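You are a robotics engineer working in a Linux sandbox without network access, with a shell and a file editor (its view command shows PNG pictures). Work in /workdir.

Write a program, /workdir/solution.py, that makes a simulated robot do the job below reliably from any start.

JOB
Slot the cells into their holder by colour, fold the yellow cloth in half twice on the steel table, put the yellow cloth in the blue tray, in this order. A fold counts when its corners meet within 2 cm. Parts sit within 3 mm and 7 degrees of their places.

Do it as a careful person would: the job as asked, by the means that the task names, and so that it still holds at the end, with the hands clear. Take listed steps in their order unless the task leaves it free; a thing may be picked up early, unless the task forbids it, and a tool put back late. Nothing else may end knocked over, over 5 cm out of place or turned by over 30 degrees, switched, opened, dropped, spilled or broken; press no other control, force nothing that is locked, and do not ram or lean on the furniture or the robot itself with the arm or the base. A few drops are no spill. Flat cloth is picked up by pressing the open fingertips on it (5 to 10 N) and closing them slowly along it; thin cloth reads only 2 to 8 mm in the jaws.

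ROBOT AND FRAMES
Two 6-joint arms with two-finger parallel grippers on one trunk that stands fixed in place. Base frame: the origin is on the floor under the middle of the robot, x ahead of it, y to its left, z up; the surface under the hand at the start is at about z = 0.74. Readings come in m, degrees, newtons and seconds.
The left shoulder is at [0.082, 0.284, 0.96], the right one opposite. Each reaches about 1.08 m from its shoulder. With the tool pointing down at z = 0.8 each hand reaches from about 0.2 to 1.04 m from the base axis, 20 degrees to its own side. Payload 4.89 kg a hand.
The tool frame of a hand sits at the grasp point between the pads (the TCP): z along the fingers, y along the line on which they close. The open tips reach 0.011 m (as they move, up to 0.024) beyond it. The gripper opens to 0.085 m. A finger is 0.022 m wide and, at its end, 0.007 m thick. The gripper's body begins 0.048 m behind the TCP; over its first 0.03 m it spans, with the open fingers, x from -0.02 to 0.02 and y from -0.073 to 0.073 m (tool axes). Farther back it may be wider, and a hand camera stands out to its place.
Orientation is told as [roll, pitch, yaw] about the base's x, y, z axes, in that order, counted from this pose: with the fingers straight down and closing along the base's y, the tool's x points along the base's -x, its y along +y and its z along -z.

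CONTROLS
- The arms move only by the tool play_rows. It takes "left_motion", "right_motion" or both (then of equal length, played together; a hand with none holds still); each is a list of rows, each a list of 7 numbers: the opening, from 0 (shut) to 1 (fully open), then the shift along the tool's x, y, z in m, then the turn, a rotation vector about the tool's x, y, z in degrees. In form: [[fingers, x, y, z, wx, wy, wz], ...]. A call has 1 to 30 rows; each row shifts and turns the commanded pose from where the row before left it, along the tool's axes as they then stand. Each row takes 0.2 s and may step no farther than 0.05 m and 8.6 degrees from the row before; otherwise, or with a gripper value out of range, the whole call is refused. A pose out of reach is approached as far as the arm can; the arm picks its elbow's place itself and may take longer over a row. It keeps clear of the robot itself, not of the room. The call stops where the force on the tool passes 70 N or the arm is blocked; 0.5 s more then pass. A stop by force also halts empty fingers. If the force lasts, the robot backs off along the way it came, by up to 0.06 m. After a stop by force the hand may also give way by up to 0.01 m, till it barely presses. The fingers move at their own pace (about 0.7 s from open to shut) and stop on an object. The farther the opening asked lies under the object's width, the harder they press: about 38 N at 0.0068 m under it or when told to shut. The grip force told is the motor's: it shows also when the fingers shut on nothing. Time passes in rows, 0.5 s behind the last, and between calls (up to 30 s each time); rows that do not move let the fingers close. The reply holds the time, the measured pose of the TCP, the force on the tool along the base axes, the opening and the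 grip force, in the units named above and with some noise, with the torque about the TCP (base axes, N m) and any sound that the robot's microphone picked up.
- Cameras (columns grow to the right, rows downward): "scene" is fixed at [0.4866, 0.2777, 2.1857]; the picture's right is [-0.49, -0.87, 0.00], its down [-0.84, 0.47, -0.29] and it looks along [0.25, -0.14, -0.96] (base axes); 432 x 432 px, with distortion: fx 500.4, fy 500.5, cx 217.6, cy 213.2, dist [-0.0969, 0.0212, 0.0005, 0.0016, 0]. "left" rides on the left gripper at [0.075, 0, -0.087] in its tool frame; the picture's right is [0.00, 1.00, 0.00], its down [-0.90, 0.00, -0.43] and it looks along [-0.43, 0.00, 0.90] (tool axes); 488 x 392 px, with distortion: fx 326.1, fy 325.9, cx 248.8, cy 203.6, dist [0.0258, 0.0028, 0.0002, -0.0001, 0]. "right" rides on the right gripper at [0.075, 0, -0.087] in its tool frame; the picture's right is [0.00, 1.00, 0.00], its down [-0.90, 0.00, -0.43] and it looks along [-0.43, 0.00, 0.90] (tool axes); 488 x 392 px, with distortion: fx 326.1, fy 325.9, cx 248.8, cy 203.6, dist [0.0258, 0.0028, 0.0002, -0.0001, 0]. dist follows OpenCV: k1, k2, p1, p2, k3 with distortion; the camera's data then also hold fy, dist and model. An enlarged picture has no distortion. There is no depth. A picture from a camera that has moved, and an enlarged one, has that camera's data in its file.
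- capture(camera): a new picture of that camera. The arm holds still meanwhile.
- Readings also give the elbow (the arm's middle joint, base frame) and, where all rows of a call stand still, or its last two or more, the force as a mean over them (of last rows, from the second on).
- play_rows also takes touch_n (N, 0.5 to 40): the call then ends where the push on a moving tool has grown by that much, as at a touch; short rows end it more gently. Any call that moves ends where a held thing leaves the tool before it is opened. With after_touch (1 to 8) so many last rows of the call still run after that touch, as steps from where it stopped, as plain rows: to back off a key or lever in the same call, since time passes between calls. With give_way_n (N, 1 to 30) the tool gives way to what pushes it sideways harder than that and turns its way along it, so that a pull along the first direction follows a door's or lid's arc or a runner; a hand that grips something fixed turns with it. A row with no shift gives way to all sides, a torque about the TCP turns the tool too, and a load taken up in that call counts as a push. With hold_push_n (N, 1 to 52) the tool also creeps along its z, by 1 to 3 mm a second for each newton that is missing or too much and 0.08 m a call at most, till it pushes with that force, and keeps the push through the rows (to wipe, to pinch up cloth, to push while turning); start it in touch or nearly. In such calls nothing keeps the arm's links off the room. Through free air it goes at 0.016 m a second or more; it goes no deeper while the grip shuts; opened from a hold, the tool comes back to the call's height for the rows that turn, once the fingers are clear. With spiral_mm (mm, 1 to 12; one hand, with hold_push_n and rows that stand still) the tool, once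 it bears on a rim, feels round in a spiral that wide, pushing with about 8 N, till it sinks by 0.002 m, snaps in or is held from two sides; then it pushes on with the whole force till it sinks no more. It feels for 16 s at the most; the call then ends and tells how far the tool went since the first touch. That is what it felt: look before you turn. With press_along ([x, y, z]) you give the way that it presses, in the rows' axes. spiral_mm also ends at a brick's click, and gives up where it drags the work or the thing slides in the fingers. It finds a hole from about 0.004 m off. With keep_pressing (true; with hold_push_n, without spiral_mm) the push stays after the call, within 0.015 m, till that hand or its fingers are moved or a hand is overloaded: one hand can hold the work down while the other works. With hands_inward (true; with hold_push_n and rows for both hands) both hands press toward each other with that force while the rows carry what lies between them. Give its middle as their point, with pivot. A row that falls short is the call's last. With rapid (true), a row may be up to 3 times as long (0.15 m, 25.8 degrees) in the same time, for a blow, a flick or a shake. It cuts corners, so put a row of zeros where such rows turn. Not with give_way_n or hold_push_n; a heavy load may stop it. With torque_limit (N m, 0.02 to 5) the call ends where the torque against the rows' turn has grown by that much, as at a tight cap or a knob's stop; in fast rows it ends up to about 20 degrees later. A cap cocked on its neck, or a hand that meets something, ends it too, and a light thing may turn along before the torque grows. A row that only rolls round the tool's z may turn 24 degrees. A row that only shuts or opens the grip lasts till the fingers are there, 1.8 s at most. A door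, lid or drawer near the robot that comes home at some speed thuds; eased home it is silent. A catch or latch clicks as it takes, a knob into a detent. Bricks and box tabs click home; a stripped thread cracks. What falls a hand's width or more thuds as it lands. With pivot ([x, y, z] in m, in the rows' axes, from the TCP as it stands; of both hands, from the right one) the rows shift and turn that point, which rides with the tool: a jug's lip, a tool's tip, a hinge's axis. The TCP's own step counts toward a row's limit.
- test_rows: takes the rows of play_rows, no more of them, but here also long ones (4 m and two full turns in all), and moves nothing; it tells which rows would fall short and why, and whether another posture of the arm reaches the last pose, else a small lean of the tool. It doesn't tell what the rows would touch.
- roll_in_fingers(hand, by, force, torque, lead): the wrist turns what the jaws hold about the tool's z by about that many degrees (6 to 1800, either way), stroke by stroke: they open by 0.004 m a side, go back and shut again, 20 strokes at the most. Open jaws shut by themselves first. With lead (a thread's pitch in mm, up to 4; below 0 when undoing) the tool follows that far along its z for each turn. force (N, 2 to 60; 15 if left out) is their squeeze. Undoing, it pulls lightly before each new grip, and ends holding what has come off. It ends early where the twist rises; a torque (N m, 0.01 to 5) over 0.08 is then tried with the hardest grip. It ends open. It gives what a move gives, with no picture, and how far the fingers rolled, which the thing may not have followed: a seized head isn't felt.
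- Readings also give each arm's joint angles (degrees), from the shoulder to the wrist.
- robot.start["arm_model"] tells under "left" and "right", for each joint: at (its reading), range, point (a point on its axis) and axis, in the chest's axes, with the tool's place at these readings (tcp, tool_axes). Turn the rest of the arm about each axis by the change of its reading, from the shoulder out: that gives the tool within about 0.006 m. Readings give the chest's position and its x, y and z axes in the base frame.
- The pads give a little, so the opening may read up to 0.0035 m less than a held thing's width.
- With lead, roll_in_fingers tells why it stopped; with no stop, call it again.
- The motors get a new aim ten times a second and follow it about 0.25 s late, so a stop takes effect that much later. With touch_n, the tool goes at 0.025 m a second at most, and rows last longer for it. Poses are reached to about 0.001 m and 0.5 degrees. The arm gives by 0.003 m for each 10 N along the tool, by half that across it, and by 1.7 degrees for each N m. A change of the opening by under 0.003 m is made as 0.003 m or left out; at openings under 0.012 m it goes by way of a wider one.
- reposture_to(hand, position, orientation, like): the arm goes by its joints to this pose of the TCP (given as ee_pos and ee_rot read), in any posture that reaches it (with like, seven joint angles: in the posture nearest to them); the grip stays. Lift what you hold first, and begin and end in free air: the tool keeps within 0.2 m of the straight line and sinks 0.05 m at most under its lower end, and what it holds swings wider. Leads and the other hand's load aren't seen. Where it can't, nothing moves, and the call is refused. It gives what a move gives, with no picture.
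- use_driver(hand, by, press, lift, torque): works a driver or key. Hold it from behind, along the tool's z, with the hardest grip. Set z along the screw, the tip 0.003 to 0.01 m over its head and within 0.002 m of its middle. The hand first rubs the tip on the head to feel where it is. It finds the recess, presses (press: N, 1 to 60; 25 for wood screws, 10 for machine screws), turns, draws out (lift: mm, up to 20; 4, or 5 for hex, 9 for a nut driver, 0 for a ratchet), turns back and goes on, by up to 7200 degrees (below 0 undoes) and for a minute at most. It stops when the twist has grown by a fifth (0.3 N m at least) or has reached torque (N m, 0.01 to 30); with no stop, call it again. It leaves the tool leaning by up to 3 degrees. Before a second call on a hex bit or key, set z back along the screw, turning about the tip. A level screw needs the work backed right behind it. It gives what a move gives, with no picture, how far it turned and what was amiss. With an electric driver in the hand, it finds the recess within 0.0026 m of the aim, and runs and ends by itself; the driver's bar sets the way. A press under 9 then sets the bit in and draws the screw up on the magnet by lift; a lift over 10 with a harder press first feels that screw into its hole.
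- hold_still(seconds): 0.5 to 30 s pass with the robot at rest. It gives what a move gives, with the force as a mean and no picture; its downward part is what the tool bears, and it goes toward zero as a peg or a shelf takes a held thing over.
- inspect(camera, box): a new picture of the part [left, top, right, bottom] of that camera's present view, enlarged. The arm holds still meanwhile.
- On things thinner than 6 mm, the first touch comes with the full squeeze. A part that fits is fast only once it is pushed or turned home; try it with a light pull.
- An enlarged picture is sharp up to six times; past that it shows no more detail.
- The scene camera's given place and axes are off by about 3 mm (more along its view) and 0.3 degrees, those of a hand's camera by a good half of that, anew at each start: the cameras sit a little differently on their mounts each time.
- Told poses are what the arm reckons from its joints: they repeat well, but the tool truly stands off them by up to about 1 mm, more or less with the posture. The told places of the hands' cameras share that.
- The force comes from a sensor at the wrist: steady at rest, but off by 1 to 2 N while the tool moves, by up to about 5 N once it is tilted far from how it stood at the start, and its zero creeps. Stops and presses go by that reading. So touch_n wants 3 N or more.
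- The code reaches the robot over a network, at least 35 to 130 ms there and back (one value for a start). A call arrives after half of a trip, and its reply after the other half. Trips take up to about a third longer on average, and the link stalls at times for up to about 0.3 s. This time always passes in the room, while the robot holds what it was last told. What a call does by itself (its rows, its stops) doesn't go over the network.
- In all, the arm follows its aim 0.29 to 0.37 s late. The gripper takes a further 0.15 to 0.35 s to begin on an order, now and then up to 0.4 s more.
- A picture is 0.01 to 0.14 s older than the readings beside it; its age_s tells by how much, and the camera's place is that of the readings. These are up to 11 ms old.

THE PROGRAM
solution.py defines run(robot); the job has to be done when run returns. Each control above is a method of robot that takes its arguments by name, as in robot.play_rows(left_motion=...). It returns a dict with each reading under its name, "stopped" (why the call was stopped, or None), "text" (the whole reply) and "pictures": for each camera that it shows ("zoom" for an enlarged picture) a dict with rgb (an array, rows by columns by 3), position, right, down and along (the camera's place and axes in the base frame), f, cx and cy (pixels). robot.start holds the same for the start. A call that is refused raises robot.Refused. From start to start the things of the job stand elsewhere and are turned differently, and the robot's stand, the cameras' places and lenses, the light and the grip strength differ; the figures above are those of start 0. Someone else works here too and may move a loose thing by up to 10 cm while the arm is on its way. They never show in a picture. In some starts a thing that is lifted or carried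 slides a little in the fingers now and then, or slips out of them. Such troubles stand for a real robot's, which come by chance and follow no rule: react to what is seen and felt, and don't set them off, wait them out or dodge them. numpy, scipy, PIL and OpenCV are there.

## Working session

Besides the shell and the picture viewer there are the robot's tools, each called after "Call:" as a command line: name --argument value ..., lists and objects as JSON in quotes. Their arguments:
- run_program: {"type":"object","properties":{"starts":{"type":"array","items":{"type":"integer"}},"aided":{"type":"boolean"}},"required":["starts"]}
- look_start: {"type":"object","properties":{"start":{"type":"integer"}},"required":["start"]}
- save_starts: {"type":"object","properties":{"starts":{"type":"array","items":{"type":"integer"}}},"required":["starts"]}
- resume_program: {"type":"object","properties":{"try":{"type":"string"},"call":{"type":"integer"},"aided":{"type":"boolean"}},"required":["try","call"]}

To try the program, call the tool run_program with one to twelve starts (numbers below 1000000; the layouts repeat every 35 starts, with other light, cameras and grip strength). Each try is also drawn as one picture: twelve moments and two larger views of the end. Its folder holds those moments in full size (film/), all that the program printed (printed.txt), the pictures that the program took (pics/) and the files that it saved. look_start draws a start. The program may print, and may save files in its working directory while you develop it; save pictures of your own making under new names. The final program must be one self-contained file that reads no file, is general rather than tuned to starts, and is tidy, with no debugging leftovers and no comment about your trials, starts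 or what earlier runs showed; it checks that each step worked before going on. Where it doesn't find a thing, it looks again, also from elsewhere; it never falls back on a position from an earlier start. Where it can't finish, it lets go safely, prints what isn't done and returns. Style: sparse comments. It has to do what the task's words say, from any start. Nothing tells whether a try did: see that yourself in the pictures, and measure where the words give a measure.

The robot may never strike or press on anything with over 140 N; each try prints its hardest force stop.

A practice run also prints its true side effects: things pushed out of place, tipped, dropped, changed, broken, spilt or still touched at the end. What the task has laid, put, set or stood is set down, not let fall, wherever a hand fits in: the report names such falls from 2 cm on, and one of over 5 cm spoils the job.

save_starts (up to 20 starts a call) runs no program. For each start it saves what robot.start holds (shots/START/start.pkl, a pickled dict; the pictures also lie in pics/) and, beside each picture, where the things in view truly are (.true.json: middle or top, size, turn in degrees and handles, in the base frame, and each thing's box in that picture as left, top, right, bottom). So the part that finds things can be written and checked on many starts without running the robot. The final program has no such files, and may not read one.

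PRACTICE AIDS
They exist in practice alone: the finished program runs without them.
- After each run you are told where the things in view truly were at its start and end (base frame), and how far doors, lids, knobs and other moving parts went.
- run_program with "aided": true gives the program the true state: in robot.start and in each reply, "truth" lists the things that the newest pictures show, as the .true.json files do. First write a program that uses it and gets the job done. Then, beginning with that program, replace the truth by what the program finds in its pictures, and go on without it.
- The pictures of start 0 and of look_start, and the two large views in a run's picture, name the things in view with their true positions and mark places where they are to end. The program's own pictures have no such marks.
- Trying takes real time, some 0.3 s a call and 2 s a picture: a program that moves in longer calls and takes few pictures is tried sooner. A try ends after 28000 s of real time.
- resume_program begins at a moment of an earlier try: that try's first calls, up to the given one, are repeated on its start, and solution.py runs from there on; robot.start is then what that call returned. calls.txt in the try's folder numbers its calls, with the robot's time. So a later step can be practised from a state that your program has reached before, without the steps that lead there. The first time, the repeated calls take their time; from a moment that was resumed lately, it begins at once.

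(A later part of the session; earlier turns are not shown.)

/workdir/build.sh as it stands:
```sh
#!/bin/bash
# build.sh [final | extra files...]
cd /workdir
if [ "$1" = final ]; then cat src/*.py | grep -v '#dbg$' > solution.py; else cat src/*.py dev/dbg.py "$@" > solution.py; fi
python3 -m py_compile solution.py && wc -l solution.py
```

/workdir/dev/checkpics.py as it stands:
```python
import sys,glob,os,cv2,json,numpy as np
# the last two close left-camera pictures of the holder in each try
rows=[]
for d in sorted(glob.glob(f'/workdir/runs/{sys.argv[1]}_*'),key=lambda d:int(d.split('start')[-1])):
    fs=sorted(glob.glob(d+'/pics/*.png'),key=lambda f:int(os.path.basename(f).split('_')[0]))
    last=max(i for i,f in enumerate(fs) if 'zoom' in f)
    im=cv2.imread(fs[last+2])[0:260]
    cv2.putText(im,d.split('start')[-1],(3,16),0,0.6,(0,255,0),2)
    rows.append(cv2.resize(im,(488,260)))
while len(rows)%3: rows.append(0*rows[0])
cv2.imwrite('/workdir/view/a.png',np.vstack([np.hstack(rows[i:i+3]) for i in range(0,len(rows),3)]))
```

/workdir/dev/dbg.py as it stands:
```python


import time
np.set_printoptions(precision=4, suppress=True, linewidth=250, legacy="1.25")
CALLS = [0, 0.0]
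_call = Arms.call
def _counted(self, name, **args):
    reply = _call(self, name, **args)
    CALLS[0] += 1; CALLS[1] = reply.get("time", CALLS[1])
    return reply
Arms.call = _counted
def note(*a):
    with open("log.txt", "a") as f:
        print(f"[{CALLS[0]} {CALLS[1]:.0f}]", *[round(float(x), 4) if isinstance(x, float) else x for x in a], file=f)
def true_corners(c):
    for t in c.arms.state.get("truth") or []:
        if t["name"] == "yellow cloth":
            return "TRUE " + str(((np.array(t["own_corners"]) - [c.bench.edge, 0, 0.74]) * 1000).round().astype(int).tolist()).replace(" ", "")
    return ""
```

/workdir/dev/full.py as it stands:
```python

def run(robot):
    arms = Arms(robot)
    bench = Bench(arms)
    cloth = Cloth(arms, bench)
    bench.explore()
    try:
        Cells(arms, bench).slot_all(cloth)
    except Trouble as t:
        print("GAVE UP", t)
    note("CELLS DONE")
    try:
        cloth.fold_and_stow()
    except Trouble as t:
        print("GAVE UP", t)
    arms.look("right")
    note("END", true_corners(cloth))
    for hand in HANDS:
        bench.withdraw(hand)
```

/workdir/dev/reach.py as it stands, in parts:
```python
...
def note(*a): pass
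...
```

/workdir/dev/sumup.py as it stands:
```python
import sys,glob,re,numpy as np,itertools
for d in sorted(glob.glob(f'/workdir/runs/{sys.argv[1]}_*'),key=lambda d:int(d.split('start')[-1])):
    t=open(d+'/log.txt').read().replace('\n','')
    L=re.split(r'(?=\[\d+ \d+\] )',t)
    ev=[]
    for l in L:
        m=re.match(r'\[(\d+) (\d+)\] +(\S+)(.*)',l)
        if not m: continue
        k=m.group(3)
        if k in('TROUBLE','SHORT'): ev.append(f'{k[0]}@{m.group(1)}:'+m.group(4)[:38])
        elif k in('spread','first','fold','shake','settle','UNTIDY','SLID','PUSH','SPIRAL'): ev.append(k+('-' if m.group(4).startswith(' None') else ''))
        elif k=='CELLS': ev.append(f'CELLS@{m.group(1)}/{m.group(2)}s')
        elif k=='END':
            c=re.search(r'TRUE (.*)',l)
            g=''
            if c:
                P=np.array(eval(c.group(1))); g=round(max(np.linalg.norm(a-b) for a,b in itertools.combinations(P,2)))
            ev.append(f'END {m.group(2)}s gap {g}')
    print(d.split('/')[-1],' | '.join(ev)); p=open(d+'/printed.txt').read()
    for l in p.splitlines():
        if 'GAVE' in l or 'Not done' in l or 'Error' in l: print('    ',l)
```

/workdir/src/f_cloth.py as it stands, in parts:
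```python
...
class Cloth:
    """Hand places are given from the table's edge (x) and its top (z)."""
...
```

View /workdir/runs/061_start82424/film.png

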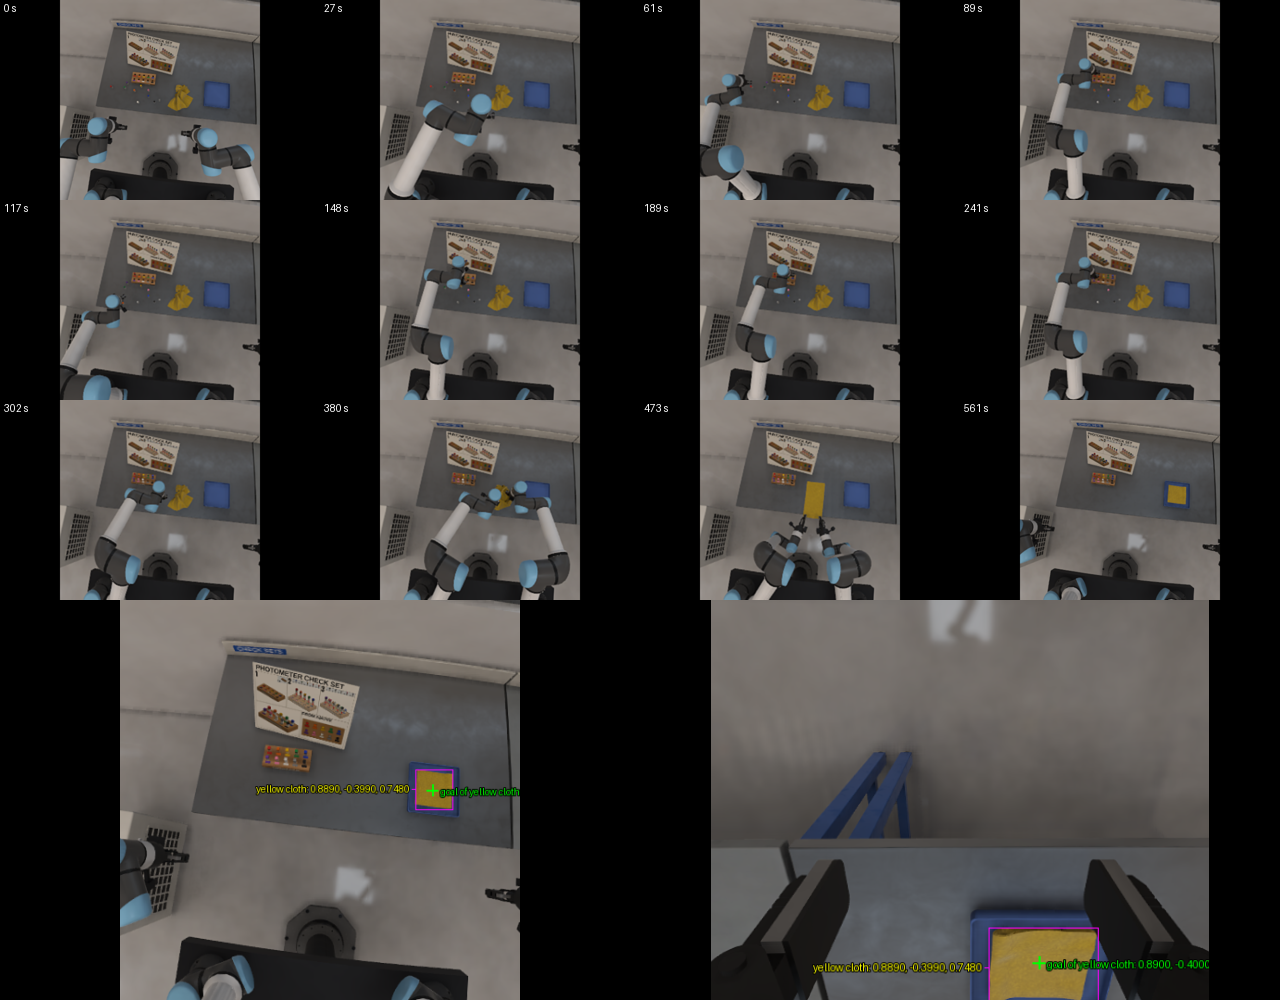

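```bash
cd /workdir && cat > dev/redo2.py <<'E'

_stow = Cloth.stow
def _stow2(self, outline):
    if not hasattr(self, "redone"):
        self.redone = True; self.folds = 0
        note("UNTIDY", "forced")
        return False
    return _stow(self, outline)
Cloth.stow = _stow2
E
./build.sh dev/redo2.py dev/full.py
```

```text
1639 solution.py
```

Call:
run_program --starts '[736135,2,10,13,22,20]' --aided true

```text
start 736135: the program ran to its end; ended at 930 s after 459 calls; force stops 0; side effects: none; picture: runs/062_start736135/film.png
truly, at the start (base frame, m): red reference cell middle [0.758, 0.455, 0.764], turned 43.0 degrees; orange reference cell middle [0.743, 0.35, 0.764], turned -54.0 degrees; yellow reference cell middle [0.658, 0.057, 0.764], turned -53.0 degrees; green reference cell middle [0.643, 0.372, 0.764], turned -80.0 degrees; blue reference cell middle [0.685, 0.204, 0.764], turned -175.0 degrees; purple reference cell middle [0.787, 0.371, 0.764], turned 137.0 degrees; pink reference cell middle [0.739, 0.181, 0.764], turned -91.0 degrees; white reference cell middle [0.615, 0.241, 0.764], turned -75.0 degrees; grey reference cell middle [0.721, 0.221, 0.764], turned -35.0 degrees; black reference cell middle [0.676, 0.16, 0.764], turned 75.0 degrees; yellow cloth middle [0.747, -0.101, 0.76], its own corners [[0.751, -0.062, 0.741], [0.824, -0.142, 0.741], [0.753, -0.194, 0.741], [0.609, -0.025, 0.741]], 30% lying open; steel table top [0.974, -0.06, 0.74], turned -90.0 degrees; cel tray top [0.79, -0.4, 0.744], turned -90.0 degrees; wooden cell holder middle [0.86, 0.25, 0.753], turned -90.0 degrees; blue tray middle [0.79, -0.4, 0.751], turned -90.0 degrees
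truly, at the end (base frame, m): red reference cell middle [0.882, 0.33, 0.772], turned -90.0 degrees; orange reference cell middle [0.882, 0.29, 0.772], turned -90.0 degrees; yellow reference cell middle [0.882, 0.25, 0.772], turned -90.0 degrees; green reference cell middle [0.882, 0.21, 0.772], turned -90.0 degrees; blue reference cell middle [0.881, 0.17, 0.772], turned -90.0 degrees; purple reference cell middle [0.84, 0.33, 0.772], turned -90.0 degrees; pink reference cell middle [0.84, 0.29, 0.772], turned -90.0 degrees; white reference cell middle [0.84, 0.25, 0.772], turned -90.0 degrees; grey reference cell middle [0.84, 0.21, 0.772], turned -90.0 degrees; black reference cell middle [0.84, 0.17, 0.772], turned -90.0 degrees; yellow cloth middle [0.786, -0.402, 0.748], its own corners [[0.706, -0.333, 0.745], [0.711, -0.328, 0.754], [0.714, -0.327, 0.752], [0.713, -0.326, 0.751]], 27% lying open; steel table top [0.974, -0.06, 0.74], turned -90.0 degrees; cel tray top [0.79, -0.4, 0.744], turned -90.0 degrees; blue tray middle [0.79, -0.4, 0.751], turned -90.0 degrees

start 2: the program ran to its end; ended at 1011 s after 498 calls; force stops 0; side effects: none; picture: runs/062_start2/film.png
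truly, at the start (base frame, m): red reference cell middle [0.923, 0.462, 0.764], turned 29.0 degrees; orange reference cell middle [0.85, 0.217, 0.764], turned -140.0 degrees; yellow reference cell middle [0.971, 0.04, 0.764], turned 144.0 degrees; green reference cell middle [0.814, 0.387, 0.764], turned 35.0 degrees; blue reference cell middle [0.784, 0.265, 0.764], turned -132.0 degrees; purple reference cell middle [0.748, 0.293, 0.764], turned -114.0 degrees; pink reference cell middle [0.876, 0.134, 0.764], turned -148.0 degrees; white reference cell middle [0.74, 0.413, 0.764], turned -141.0 degrees; grey reference cell middle [0.732, 0.183, 0.764], turned 112.0 degrees; black reference cell middle [0.841, 0.287, 0.764], turned 76.0 degrees; yellow cloth middle [0.876, -0.056, 0.759], its own corners [[0.884, -0.018, 0.741], [0.955, -0.097, 0.741], [0.902, -0.155, 0.741], [0.741, 0.022, 0.741]], 32% lying open; steel table top [1.074, -0.01, 0.74], turned -90.0 degrees; cel tray top [0.89, -0.35, 0.744], turned -90.0 degrees; blue tray middle [0.89, -0.35, 0.751], turned -90.0 degrees
truly, at the end (base frame, m): red reference cell middle [0.984, 0.38, 0.772], turned -90.0 degrees; orange reference cell middle [0.985, 0.339, 0.772], turned -90.0 degrees; yellow reference cell middle [0.985, 0.3, 0.772], turned -90.0 degrees; green reference cell middle [0.986, 0.26, 0.772], turned -89.0 degrees; blue reference cell middle [0.985, 0.22, 0.772], turned -90.0 degrees; purple reference cell middle [0.942, 0.38, 0.772], turned -90.0 degrees; pink reference cell middle [0.943, 0.34, 0.772], turned -90.0 degrees; white reference cell middle [0.943, 0.3, 0.772], turned -90.0 degrees; grey reference cell middle [0.943, 0.26, 0.772], turned -89.0 degrees; black reference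 cell middle [0.944, 0.22, 0.772], turned -90.0 degrees; yellow cloth middle [0.892, -0.345, 0.748], its own corners [[0.814, -0.269, 0.752], [0.823, -0.269, 0.745], [0.824, -0.266, 0.746], [0.818, -0.266, 0.749]], 26% lying open; steel table top [1.074, -0.01, 0.74], turned -90.0 degrees; cel tray top [0.89, -0.35, 0.744], turned -90.0 degrees

start 10: the program ran to its end; ended at 1030 s after 481 calls; force stops 0; side effects: none; picture: runs/062_start10/film.png
truly, at the start (base frame, m): red reference cell middle [0.781, 0.501, 0.764], turned -115.0 degrees; orange reference cell middle [0.58, 0.284, 0.764], turned -73.0 degrees; yellow reference cell middle [0.702, 0.186, 0.764], turned -40.0 degrees; green reference cell middle [0.788, 0.275, 0.764], turned -25.0 degrees; blue reference cell middle [0.648, 0.164, 0.764], turned 125.0 degrees; purple reference cell middle [0.662, 0.291, 0.764], turned -73.0 degrees; pink reference cell middle [0.759, 0.238, 0.764], turned -24.0 degrees; white reference cell middle [0.716, 0.413, 0.764], turned 113.0 degrees; grey reference cell middle [0.758, 0.103, 0.764], turned 2.0 degrees; black reference cell middle [0.749, 0.309, 0.764], turned 5.0 degrees; yellow cloth middle [0.735, -0.05, 0.757], its own corners [[0.746, -0.005, 0.741], [0.775, -0.127, 0.741], [0.707, -0.163, 0.741], [0.613, 0.051, 0.741]], 33% lying open; steel table top [0.974, -0.01, 0.74], turned -90.0 degrees; cel tray top [0.79, -0.35, 0.744], turned -90.0 degrees; blue tray middle [0.79, -0.35, 0.751], turned -90.0 degrees; wooden cell holder middle [0.86, 0.3, 0.753], turned -90.0 degrees
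truly, at the end (base frame, m): red reference cell middle [0.881, 0.379, 0.772], turned -91.0 degrees; orange reference cell middle [0.881, 0.339, 0.772], turned -90.0 degrees; yellow reference cell middle [0.881, 0.299, 0.772], turned -91.0 degrees; green reference cell middle [0.88, 0.26, 0.772], turned -91.0 degrees; blue reference cell middle [0.88, 0.219, 0.772], turned -90.0 degrees; purple reference cell middle [0.839, 0.379, 0.772], turned -91.0 degrees; pink reference cell middle [0.839, 0.339, 0.772], turned -90.0 degrees; white reference cell middle [0.839, 0.299, 0.772], turned -90.0 degrees; grey reference cell middle [0.839, 0.26, 0.772], turned -90.0 degrees; black reference cell middle [0.838, 0.219, 0.772], turned -90.0 degrees; yellow cloth middle [0.784, -0.351, 0.748], its own corners [[0.712, -0.275, 0.746], [0.709, -0.278, 0.745], [0.708, -0.276, 0.752], [0.711, -0.274, 0.752]], 26% lying open; steel table top [0.974, -0.01, 0.74], turned -90.0 degrees; cel tray top [0.79, -0.35, 0.744], turned -90.0 degrees; blue tray middle [0.79, -0.35, 0.751], turned -90.0 degrees
Trying the cloth again: stopped in row 5 (left hand): the held thing left the tool; the commanded pose is now the measured one
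Trying the cloth again: stopped in row 5 (left hand): the held thing left the tool; the commanded pose is now the measured one
Trying the cloth again: stopped in row 3 (left hand): the held thing left the tool; the commanded pose is now the measured one

start 13: the program ran to its end; ended at 1977 s after 916 calls; force stops 0; side effects: none; picture: runs/062_start13/film.png
truly, at the start (base frame, m): red reference cell middle [0.806, 0.37, 0.764], turned -40.0 degrees; orange reference cell middle [0.722, 0.324, 0.764], turned -39.0 degrees; yellow reference cell middle [0.763, 0.058, 0.764], turned -178.0 degrees; green reference cell middle [0.855, 0.397, 0.764], turned -177.0 degrees; blue reference cell middle [0.676, 0.183, 0.764], turned -37.0 degrees; purple reference cell middle [0.933, 0.399, 0.764], turned -105.0 degrees; pink reference cell middle [0.798, 0.145, 0.764], turned 93.0 degrees; white reference cell middle [0.744, 0.436, 0.764], turned 50.0 degrees; grey reference cell middle [0.648, 0.139, 0.764], turned -76.0 degrees; black reference cell middle [0.815, 0.224, 0.764], turned -132.0 degrees; yellow cloth middle [0.817, -0.101, 0.756], its own corners [[0.844, -0.061, 0.741], [0.857, -0.171, 0.741], [0.799, -0.223, 0.741], [0.697, -0.004, 0.742]], 34% lying open; steel table top [1.024, -0.06, 0.74], turned -90.0 degrees; cel tray top [0.84, -0.4, 0.744], turned -90.0 degrees
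truly, at the end (base frame, m): red reference cell middle [0.931, 0.328, 0.772], turned -90.0 degrees; orange reference cell middle [0.931, 0.288, 0.772], turned -90.0 degrees; yellow reference cell middle [0.931, 0.249, 0.772], turned -90.0 degrees; green reference cell middle [0.931, 0.208, 0.772], turned -90.0 degrees; blue reference cell middle [0.932, 0.168, 0.772], turned -90.0 degrees; purple reference cell middle [0.889, 0.329, 0.772], turned -90.0 degrees; pink reference cell middle [0.889, 0.288, 0.772], turned -90.0 degrees; white reference cell middle [0.889, 0.249, 0.772], turned -90.0 degrees; grey reference cell middle [0.889, 0.208, 0.772], turned -90.0 degrees; black reference cell middle [0.889, 0.168, 0.772], turned -90.0 degrees; yellow cloth middle [0.836, -0.403, 0.749], its own corners [[0.763, -0.327, 0.747], [0.771, -0.325, 0.748], [0.766, -0.324, 0.745], [0.76, -0.334, 0.745]], 26% lying open; steel table top [1.024, -0.06, 0.74], turned -90.0 degrees; cel tray top [0.84, -0.4, 0.744], turned -90.0 degrees
Trying the cloth again: the two pinches are too close together
Trying the cloth again: something is under it
Trying the cloth again: something is under it
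Trying the cloth again: it is not in the fingers
Trying the cloth again: it is not in the fingers
Trying the cloth again: it is not in the fingers
Trying the cloth again: something is under it
The fold is not neat: beginning again.
Trying the cloth again: something is under it
Trying the cloth again: something is under it
Trying the cloth again: it has moved

start 22: the program ran to its end; ended at 918 s after 452 calls; force stops 0; side effects: none; picture: runs/062_start22/film.png
truly, at the start (base frame, m): red reference cell middle [0.676, 0.312, 0.764], turned -23.0 degrees; orange reference cell middle [0.712, 0.326, 0.764], turned 180.0 degrees; yellow reference cell middle [0.634, 0.057, 0.764], turned 162.0 degrees; green reference cell middle [0.615, 0.319, 0.764], turned 74.0 degrees; blue reference cell middle [0.735, 0.098, 0.764], turned 173.0 degrees; purple reference cell middle [0.812, 0.331, 0.764], turned 47.0 degrees; pink reference cell middle [0.775, 0.238, 0.764], turned 105.0 degrees; white reference cell middle [0.665, 0.204, 0.764], turned -66.0 degrees; grey reference cell middle [0.729, 0.156, 0.764], turned -41.0 degrees; black reference cell middle [0.688, 0.174, 0.764], turned -7.0 degrees; yellow cloth middle [0.757, -0.149, 0.759], its own corners [[0.75, -0.098, 0.741], [0.844, -0.176, 0.741], [0.798, -0.243, 0.741], [0.607, -0.095, 0.741]], 31% lying open; steel table top [0.974, -0.11, 0.74], turned -90.0 degrees; cel tray top [0.79, -0.45, 0.744], turned -90.0 degrees
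truly, at the end (base frame, m): red reference cell middle [0.884, 0.278, 0.772], turned -90.0 degrees; orange reference cell middle [0.884, 0.238, 0.772], turned -91.0 degrees; yellow reference cell middle [0.884, 0.199, 0.772], turned -91.0 degrees; green reference cell middle [0.884, 0.159, 0.772], turned -90.0 degrees; blue reference cell middle [0.884, 0.119, 0.772], turned -90.0 degrees; purple reference cell middle [0.843, 0.278, 0.772], turned -90.0 degrees; pink reference cell middle [0.842, 0.239, 0.772], turned -90.0 degrees; white reference cell middle [0.842, 0.199, 0.772], turned -90.0 degrees; grey reference cell middle [0.842, 0.159, 0.772], turned -91.0 degrees; black reference cell middle [0.842, 0.119, 0.772], turned -90.0 degrees; yellow cloth middle [0.788, -0.452, 0.748], its own corners [[0.71, -0.38, 0.75], [0.718, -0.374, 0.746], [0.714, -0.378, 0.746], [0.713, -0.381, 0.745]], 27% lying open; steel table top [0.974, -0.11, 0.74], turned -90.0 degrees; cel tray top [0.79, -0.45, 0.744], turned -90.0 degrees; blue tray middle [0.79, -0.45, 0.751], turned -90.0 degrees

start 20: the program ran to its end; ended at 830 s after 411 calls; force stops 0; side effects: none; picture: runs/062_start20/film.png
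truly, at the start (base frame, m): red reference cell middle [0.906, 0.598, 0.764], turned -95.0 degrees; orange reference cell middle [0.82, 0.439, 0.764], turned 17.0 degrees; yellow reference cell middle [0.765, 0.108, 0.764], turned -65.0 degrees; green reference cell middle [0.736, 0.546, 0.764], turned 54.0 degrees; blue reference cell middle [0.735, 0.208, 0.764], turned 107.0 degrees; purple reference cell middle [0.708, 0.307, 0.764], turned -46.0 degrees; pink reference cell middle [0.883, 0.187, 0.764], turned 88.0 degrees; white reference cell middle [0.779, 0.41, 0.764], turned -95.0 degrees; grey reference cell middle [0.662, 0.331, 0.764], turned -66.0 degrees; black reference cell middle [0.828, 0.391, 0.764], turned 167.0 degrees; yellow cloth middle [0.805, 0.042, 0.759], its own corners [[0.8, 0.086, 0.741], [0.887, 0.04, 0.741], [0.851, -0.053, 0.741], [0.654, 0.083, 0.741]], 32% lying open; steel table top [1.024, 0.04, 0.74], turned -90.0 degrees; cel tray top [0.84, -0.3, 0.744], turned -90.0 degrees
truly, at the end (base frame, m): green reference cell middle [0.931, 0.311, 0.772], turned -91.0 degrees; grey reference cell middle [0.888, 0.312, 0.772], turned -91.0 degrees; black reference cell middle [0.887, 0.272, 0.772], turned -90.0 degrees; yellow cloth middle [0.84, -0.298, 0.748], its own corners [[0.772, -0.222, 0.745], [0.768, -0.226, 0.745], [0.763, -0.225, 0.755], [0.771, -0.217, 0.746]], 27% lying open; steel table top [1.024, 0.04, 0.74], turned -90.0 degrees; cel tray top [0.84, -0.3, 0.744], turned -90.0 degrees
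```

```bash
cd /workdir && cp dev/final_v3.py solution.py && cmp solution.py runs/061_start82424/solution.py && echo restored; python3 dev/sumup.py 062; python3 dev/lint.py; grep -n '#' solution.py; grep -nE 'open\(|note\(|truth|imwrite|import ' solution.py
```

```text
restored
062_start2 CELLS@201/325s | spread | first | fold | UNTIDY | spread | spread | spread- | spread | spread | spread | spread- | spread | spread- | spread- | spread | first | fold | settle | END 1007s gap 12
062_start10 CELLS@187/300s | spread | first | fold | UNTIDY | spread | spread | spread | T@297: stopped in row 5 (left hand): the hel | spread | T@312: stopped in row 5 (left hand): the hel | spread- | spread | T@337: stopped in row 3 (left hand): the hel | spread | spread | spread | spread | spread | first | fold | settle | END 1026s gap 8
062_start13 PUSH | CELLS@186/296s | spread | first | fold | UNTIDY | spread | T@269: the two pinches are too close togethe | S@272: {'left': (array([0.8395, 0.0183, 0.89 | spread | T@284: something is under it | spread | T@294: something is under it | spread | spread- | spread | spread- | spread | T@354: it is not in the fingers | spread | T@367: it is not in the fingers | spread- | spread | T@390: it is not in the fingers | spread | T@402: something is under it | spread- | spread | spread- | spread | spread | spread | spread | first | fold | UNTIDY | spread- | shake | spread- | spread- | spread | T@621: something is under it | spread | T@631: something is under it | spread- | spread | spread | spread | spread- | spread | spread- | spread | spread | T@783: it has moved | spread | spread | spread | first | fold | settle | END 1973s gap 15
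062_start20 PUSH | SPIRAL | CELLS@191/329s | spread | first | fold | UNTIDY | spread | spread- | spread | spread | spread | first | fold | settle | END 826s gap 14
062_start22 CELLS@181/295s | spread | first | fold | UNTIDY | spread | spread | spread | spread- | spread | spread | first | spread | spread | first | fold | settle | END 914s gap 11
062_start736135 PUSH | PUSH | CELLS@188/304s | spread | first | fold | UNTIDY | spread | spread | spread | spread | spread | spread | spread | spread | first | fold | settle | END 927s gap 12
never used []
undefined set()
attrs never read set()
longest 120 0
21:# ---------------------------------------------------------------- geometry
73:# ---------------------------------------------------------------- pictures
75:# Columns: brightness, red over green, yellow over blue; all of logarithms.
148:# ---------------------------------------------------------------- the robot
290:# ---------------------------------------------------------------- fitting shapes to pictures
380:# ---------------------------------------------------------------- the table and what stands on it
428:# ---------------------------------------------------------------- cells
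430:# A cell's frame sits in the middle of its cap's top; the label faces -x.
541:# ---------------------------------------------------------------- the workplace
543:# Points round the gripper and its camera, in the tool frame.
659:# ---------------------------------------------------------------- slotting the cells
908:        if shift < -0.0022:  # it has slid down between the fingers
953:# ---------------------------------------------------------------- the cloth's outline
1068:# ---------------------------------------------------------------- folding the cloth
1339:        # Fingers that point back at the robot let the crease fall flat.
2:import contextlib
3:import itertools
5:import cv2
6:import numpy as np
7:from scipy import ndimage
8:from scipy.optimize import linear_sum_assignment, minimize
9:from scipy.spatial.transform import Rotation
```

Call:
run_program --starts '[530917,274403,98766]'

```text
start 530917: the program ran to its end; ended at 527 s after 296 calls; force stops 0; side effects: none; picture: runs/063_start530917/film.png
truly, at the start (base frame, m): red reference cell middle [0.923, 0.462, 0.764], turned 29.0 degrees; orange reference cell middle [0.85, 0.217, 0.764], turned -140.0 degrees; yellow reference cell middle [0.971, 0.04, 0.764], turned 144.0 degrees; green reference cell middle [0.814, 0.387, 0.764], turned 35.0 degrees; blue reference cell middle [0.784, 0.265, 0.764], turned -132.0 degrees; purple reference cell middle [0.748, 0.293, 0.764], turned -114.0 degrees; white reference cell middle [0.74, 0.413, 0.764], turned -141.0 degrees; grey reference cell middle [0.732, 0.183, 0.764], turned 112.0 degrees; black reference cell middle [0.841, 0.287, 0.764], turned 76.0 degrees; yellow cloth middle [0.876, -0.056, 0.759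], its own corners [[0.884, -0.018, 0.741], [0.955, -0.097, 0.741], [0.902, -0.155, 0.741], [0.741, 0.022, 0.741]], 32% lying open; steel table top [1.074, -0.01, 0.74], turned -90.0 degrees; cel tray top [0.89, -0.35, 0.744], turned -90.0 degrees; blue tray middle [0.89, -0.35, 0.751], turned -90.0 degrees
truly, at the end (base frame, m): red reference cell middle [0.985, 0.38, 0.772], turned -90.0 degrees; orange reference cell middle [0.985, 0.34, 0.772], turned -90.0 degrees; yellow reference cell middle [0.985, 0.301, 0.772], turned -90.0 degrees; green reference cell middle [0.985, 0.26, 0.772], turned -90.0 degrees; purple reference cell middle [0.943, 0.38, 0.772], turned -90.0 degrees; pink reference cell middle [0.943, 0.34, 0.772], turned -90.0 degrees; white reference cell middle [0.943, 0.3, 0.772], turned -89.0 degrees; grey reference cell middle [0.942, 0.26, 0.772], turned -91.0 degrees; black reference cell middle [0.942, 0.22, 0.772], turned -90.0 degrees; yellow cloth middle [0.888, -0.35, 0.748], its own corners [[0.81, -0.276, 0.756], [0.816, -0.277, 0.745], [0.818, -0.275, 0.746], [0.815, -0.272, 0.749]], 27% lying open; steel table top [1.074, -0.01, 0.74], turned -90.0 degrees; cel tray top [0.89, -0.35, 0.744], turned -90.0 degrees
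Done.

start 274403: the program ran to its end; ended at 559 s after 293 calls; force stops 0; side effects: none; picture: runs/063_start274403/film.png
truly, at the start (base frame, m): red reference cell middle [0.843, 0.384, 0.764], turned 149.0 degrees; orange reference cell middle [0.708, 0.18, 0.764], turned 61.0 degrees; yellow reference cell middle [0.843, -0.005, 0.764], turned 94.0 degrees; green reference cell middle [0.668, 0.222, 0.764], turned 102.0 degrees; blue reference cell middle [0.711, 0.052, 0.764], turned 117.0 degrees; purple reference cell middle [0.829, 0.172, 0.764], turned -167.0 degrees; pink reference cell middle [0.757, 0.104, 0.764], turned 64.0 degrees; white reference cell middle [0.765, 0.287, 0.764], turned -21.0 degrees; grey reference cell middle [0.805, 0.107, 0.764], turned -85.0 degrees; black reference cell middle [0.757, 0.226, 0.764], turned -89.0 degrees; yellow cloth middle [0.87, -0.147, 0.756], its own corners [[0.876, -0.113, 0.741], [0.947, -0.179, 0.741], [0.89, -0.246, 0.741], [0.739, -0.064, 0.741]], 31% lying open; steel table top [1.024, -0.11, 0.74], turned -90.0 degrees; cel tray top [0.84, -0.45, 0.744], turned -90.0 degrees
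truly, at the end (base frame, m): red reference cell middle [0.931, 0.28, 0.772], turned -91.0 degrees; orange reference cell middle [0.93, 0.239, 0.772], turned -90.0 degrees; yellow reference cell middle [0.93, 0.199, 0.772], turned -91.0 degrees; green reference cell middle [0.93, 0.159, 0.772], turned -91.0 degrees; blue reference cell middle [0.93, 0.119, 0.772], turned -90.0 degrees; purple reference cell middle [0.889, 0.28, 0.772], turned -90.0 degrees; pink reference cell middle [0.888, 0.241, 0.772], turned -90.0 degrees; grey reference cell middle [0.888, 0.16, 0.772], turned -90.0 degrees; black reference cell middle [0.888, 0.12, 0.772], turned -90.0 degrees; yellow cloth middle [0.834, -0.447, 0.748], its own corners [[0.756, -0.373, 0.75], [0.761, -0.375, 0.745], [0.76, -0.371, 0.747], [0.762, -0.37, 0.749]], 26% lying open; steel table top [1.024, -0.11, 0.74], turned -90.0 degrees; cel tray top [0.84, -0.45, 0.744], turned -90.0 degrees
Done.

start 98766: the program ran to its end; ended at 491 s after 277 calls; force stops 0; side effects: none; picture: runs/063_start98766/film.png
truly, at the start (base frame, m): red reference cell middle [0.846, 0.348, 0.764], turned 155.0 degrees; orange reference cell middle [0.664, 0.123, 0.764], turned -96.0 degrees; yellow reference cell middle [0.769, -0.013, 0.764], turned 140.0 degrees; green reference cell middle [0.675, 0.275, 0.764], turned -79.0 degrees; blue reference cell middle [0.764, 0.126, 0.764], turned -126.0 degrees; purple reference cell middle [0.77, 0.239, 0.764], turned 155.0 degrees; pink reference cell middle [0.617, 0.027, 0.764], turned 174.0 degrees; white reference cell middle [0.676, 0.344, 0.764], turned 159.0 degrees; grey reference cell middle [0.652, 0.021, 0.764], turned -115.0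 degrees; black reference cell middle [0.632, 0.103, 0.764], turned -169.0 degrees; yellow cloth middle [0.805, -0.153, 0.757], its own corners [[0.818, -0.102, 0.741], [0.838, -0.226, 0.741], [0.791, -0.263, 0.741], [0.701, -0.049, 0.741]], 31% lying open; steel table top [0.974, -0.11, 0.74], turned -90.0 degrees; cel tray top [0.79, -0.45, 0.744], turned -90.0 degrees; wooden cell holder middle [0.86, 0.2, 0.753], turned -90.0 degrees; blue tray middle [0.79, -0.45, 0.751], turned -90.0 degrees
truly, at the end (base frame, m): red reference cell middle [0.886, 0.279, 0.772], turned -90.0 degrees; orange reference cell middle [0.886, 0.239, 0.772], turned -90.0 degrees; yellow reference cell middle [0.885, 0.199, 0.772], turned -90.0 degrees; green reference cell middle [0.885, 0.16, 0.772], turned -90.0 degrees; blue reference cell middle [0.886, 0.119, 0.772], turned -89.0 degrees; purple reference cell middle [0.844, 0.279, 0.772], turned -89.0 degrees; pink reference cell middle [0.843, 0.239, 0.772], turned -90.0 degrees; white reference cell middle [0.844, 0.199, 0.772], turned -90.0 degrees; grey reference cell middle [0.844, 0.159, 0.772], turned -90.0 degrees; black reference cell middle [0.843, 0.12, 0.772], turned -90.0 degrees; yellow cloth middle [0.789, -0.452, 0.748], its own corners [[0.714, -0.374, 0.749], [0.717, -0.378, 0.745], [0.717, -0.373, 0.747], [0.719, -0.372, 0.749]], 27% lying open; steel table top [0.974, -0.11, 0.74], turned -90.0 degrees; cel tray top [0.79, -0.45, 0.744], turned -90.0 degrees; blue tray middle [0.79, -0.45, 0.751], turned -90.0 degrees
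Done.
```

```bash
cd /workdir && python3 dev/checkpics.py 063; cmp solution.py dev/final_v3.py && echo same; python3 - <<'E'
import numpy as np, itertools
C={530917:[[0.81,-0.276,0.756],[0.816,-0.277,0.745],[0.818,-0.275,0.746],[0.815,-0.272,0.749]],
274403:[[0.756,-0.373,0.75],[0.761,-0.375,0.745],[0.76,-0.371,0.747],[0.762,-0.37,0.749]],
98766:[[0.714,-0.374,0.749],[0.717,-0.378,0.745],[0.717,-0.373,0.747],[0.719,-0.372,0.749]]}
for k,v in C.items():
    v=np.array(v); print(k, round(1000*max(np.linalg.norm(a-b) for a,b in itertools.combinations(v,2)),1))
E
```

```text
same
530917 12.8
274403 7.3
98766 7.5
```

View /workdir/view/a.png

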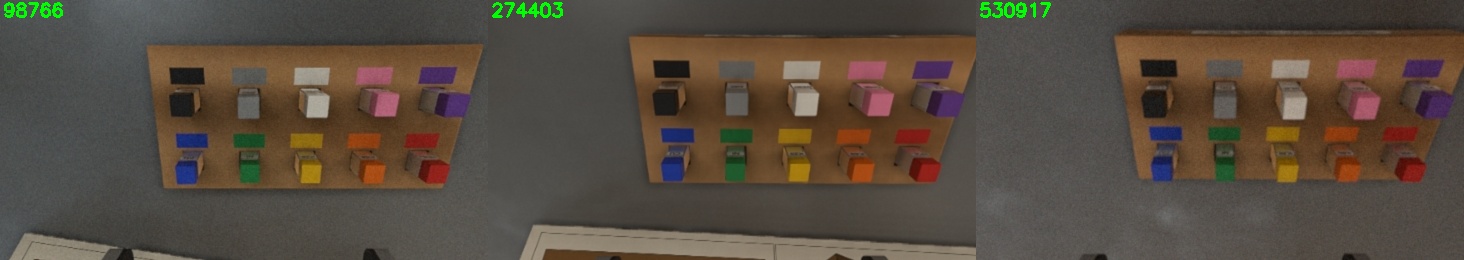

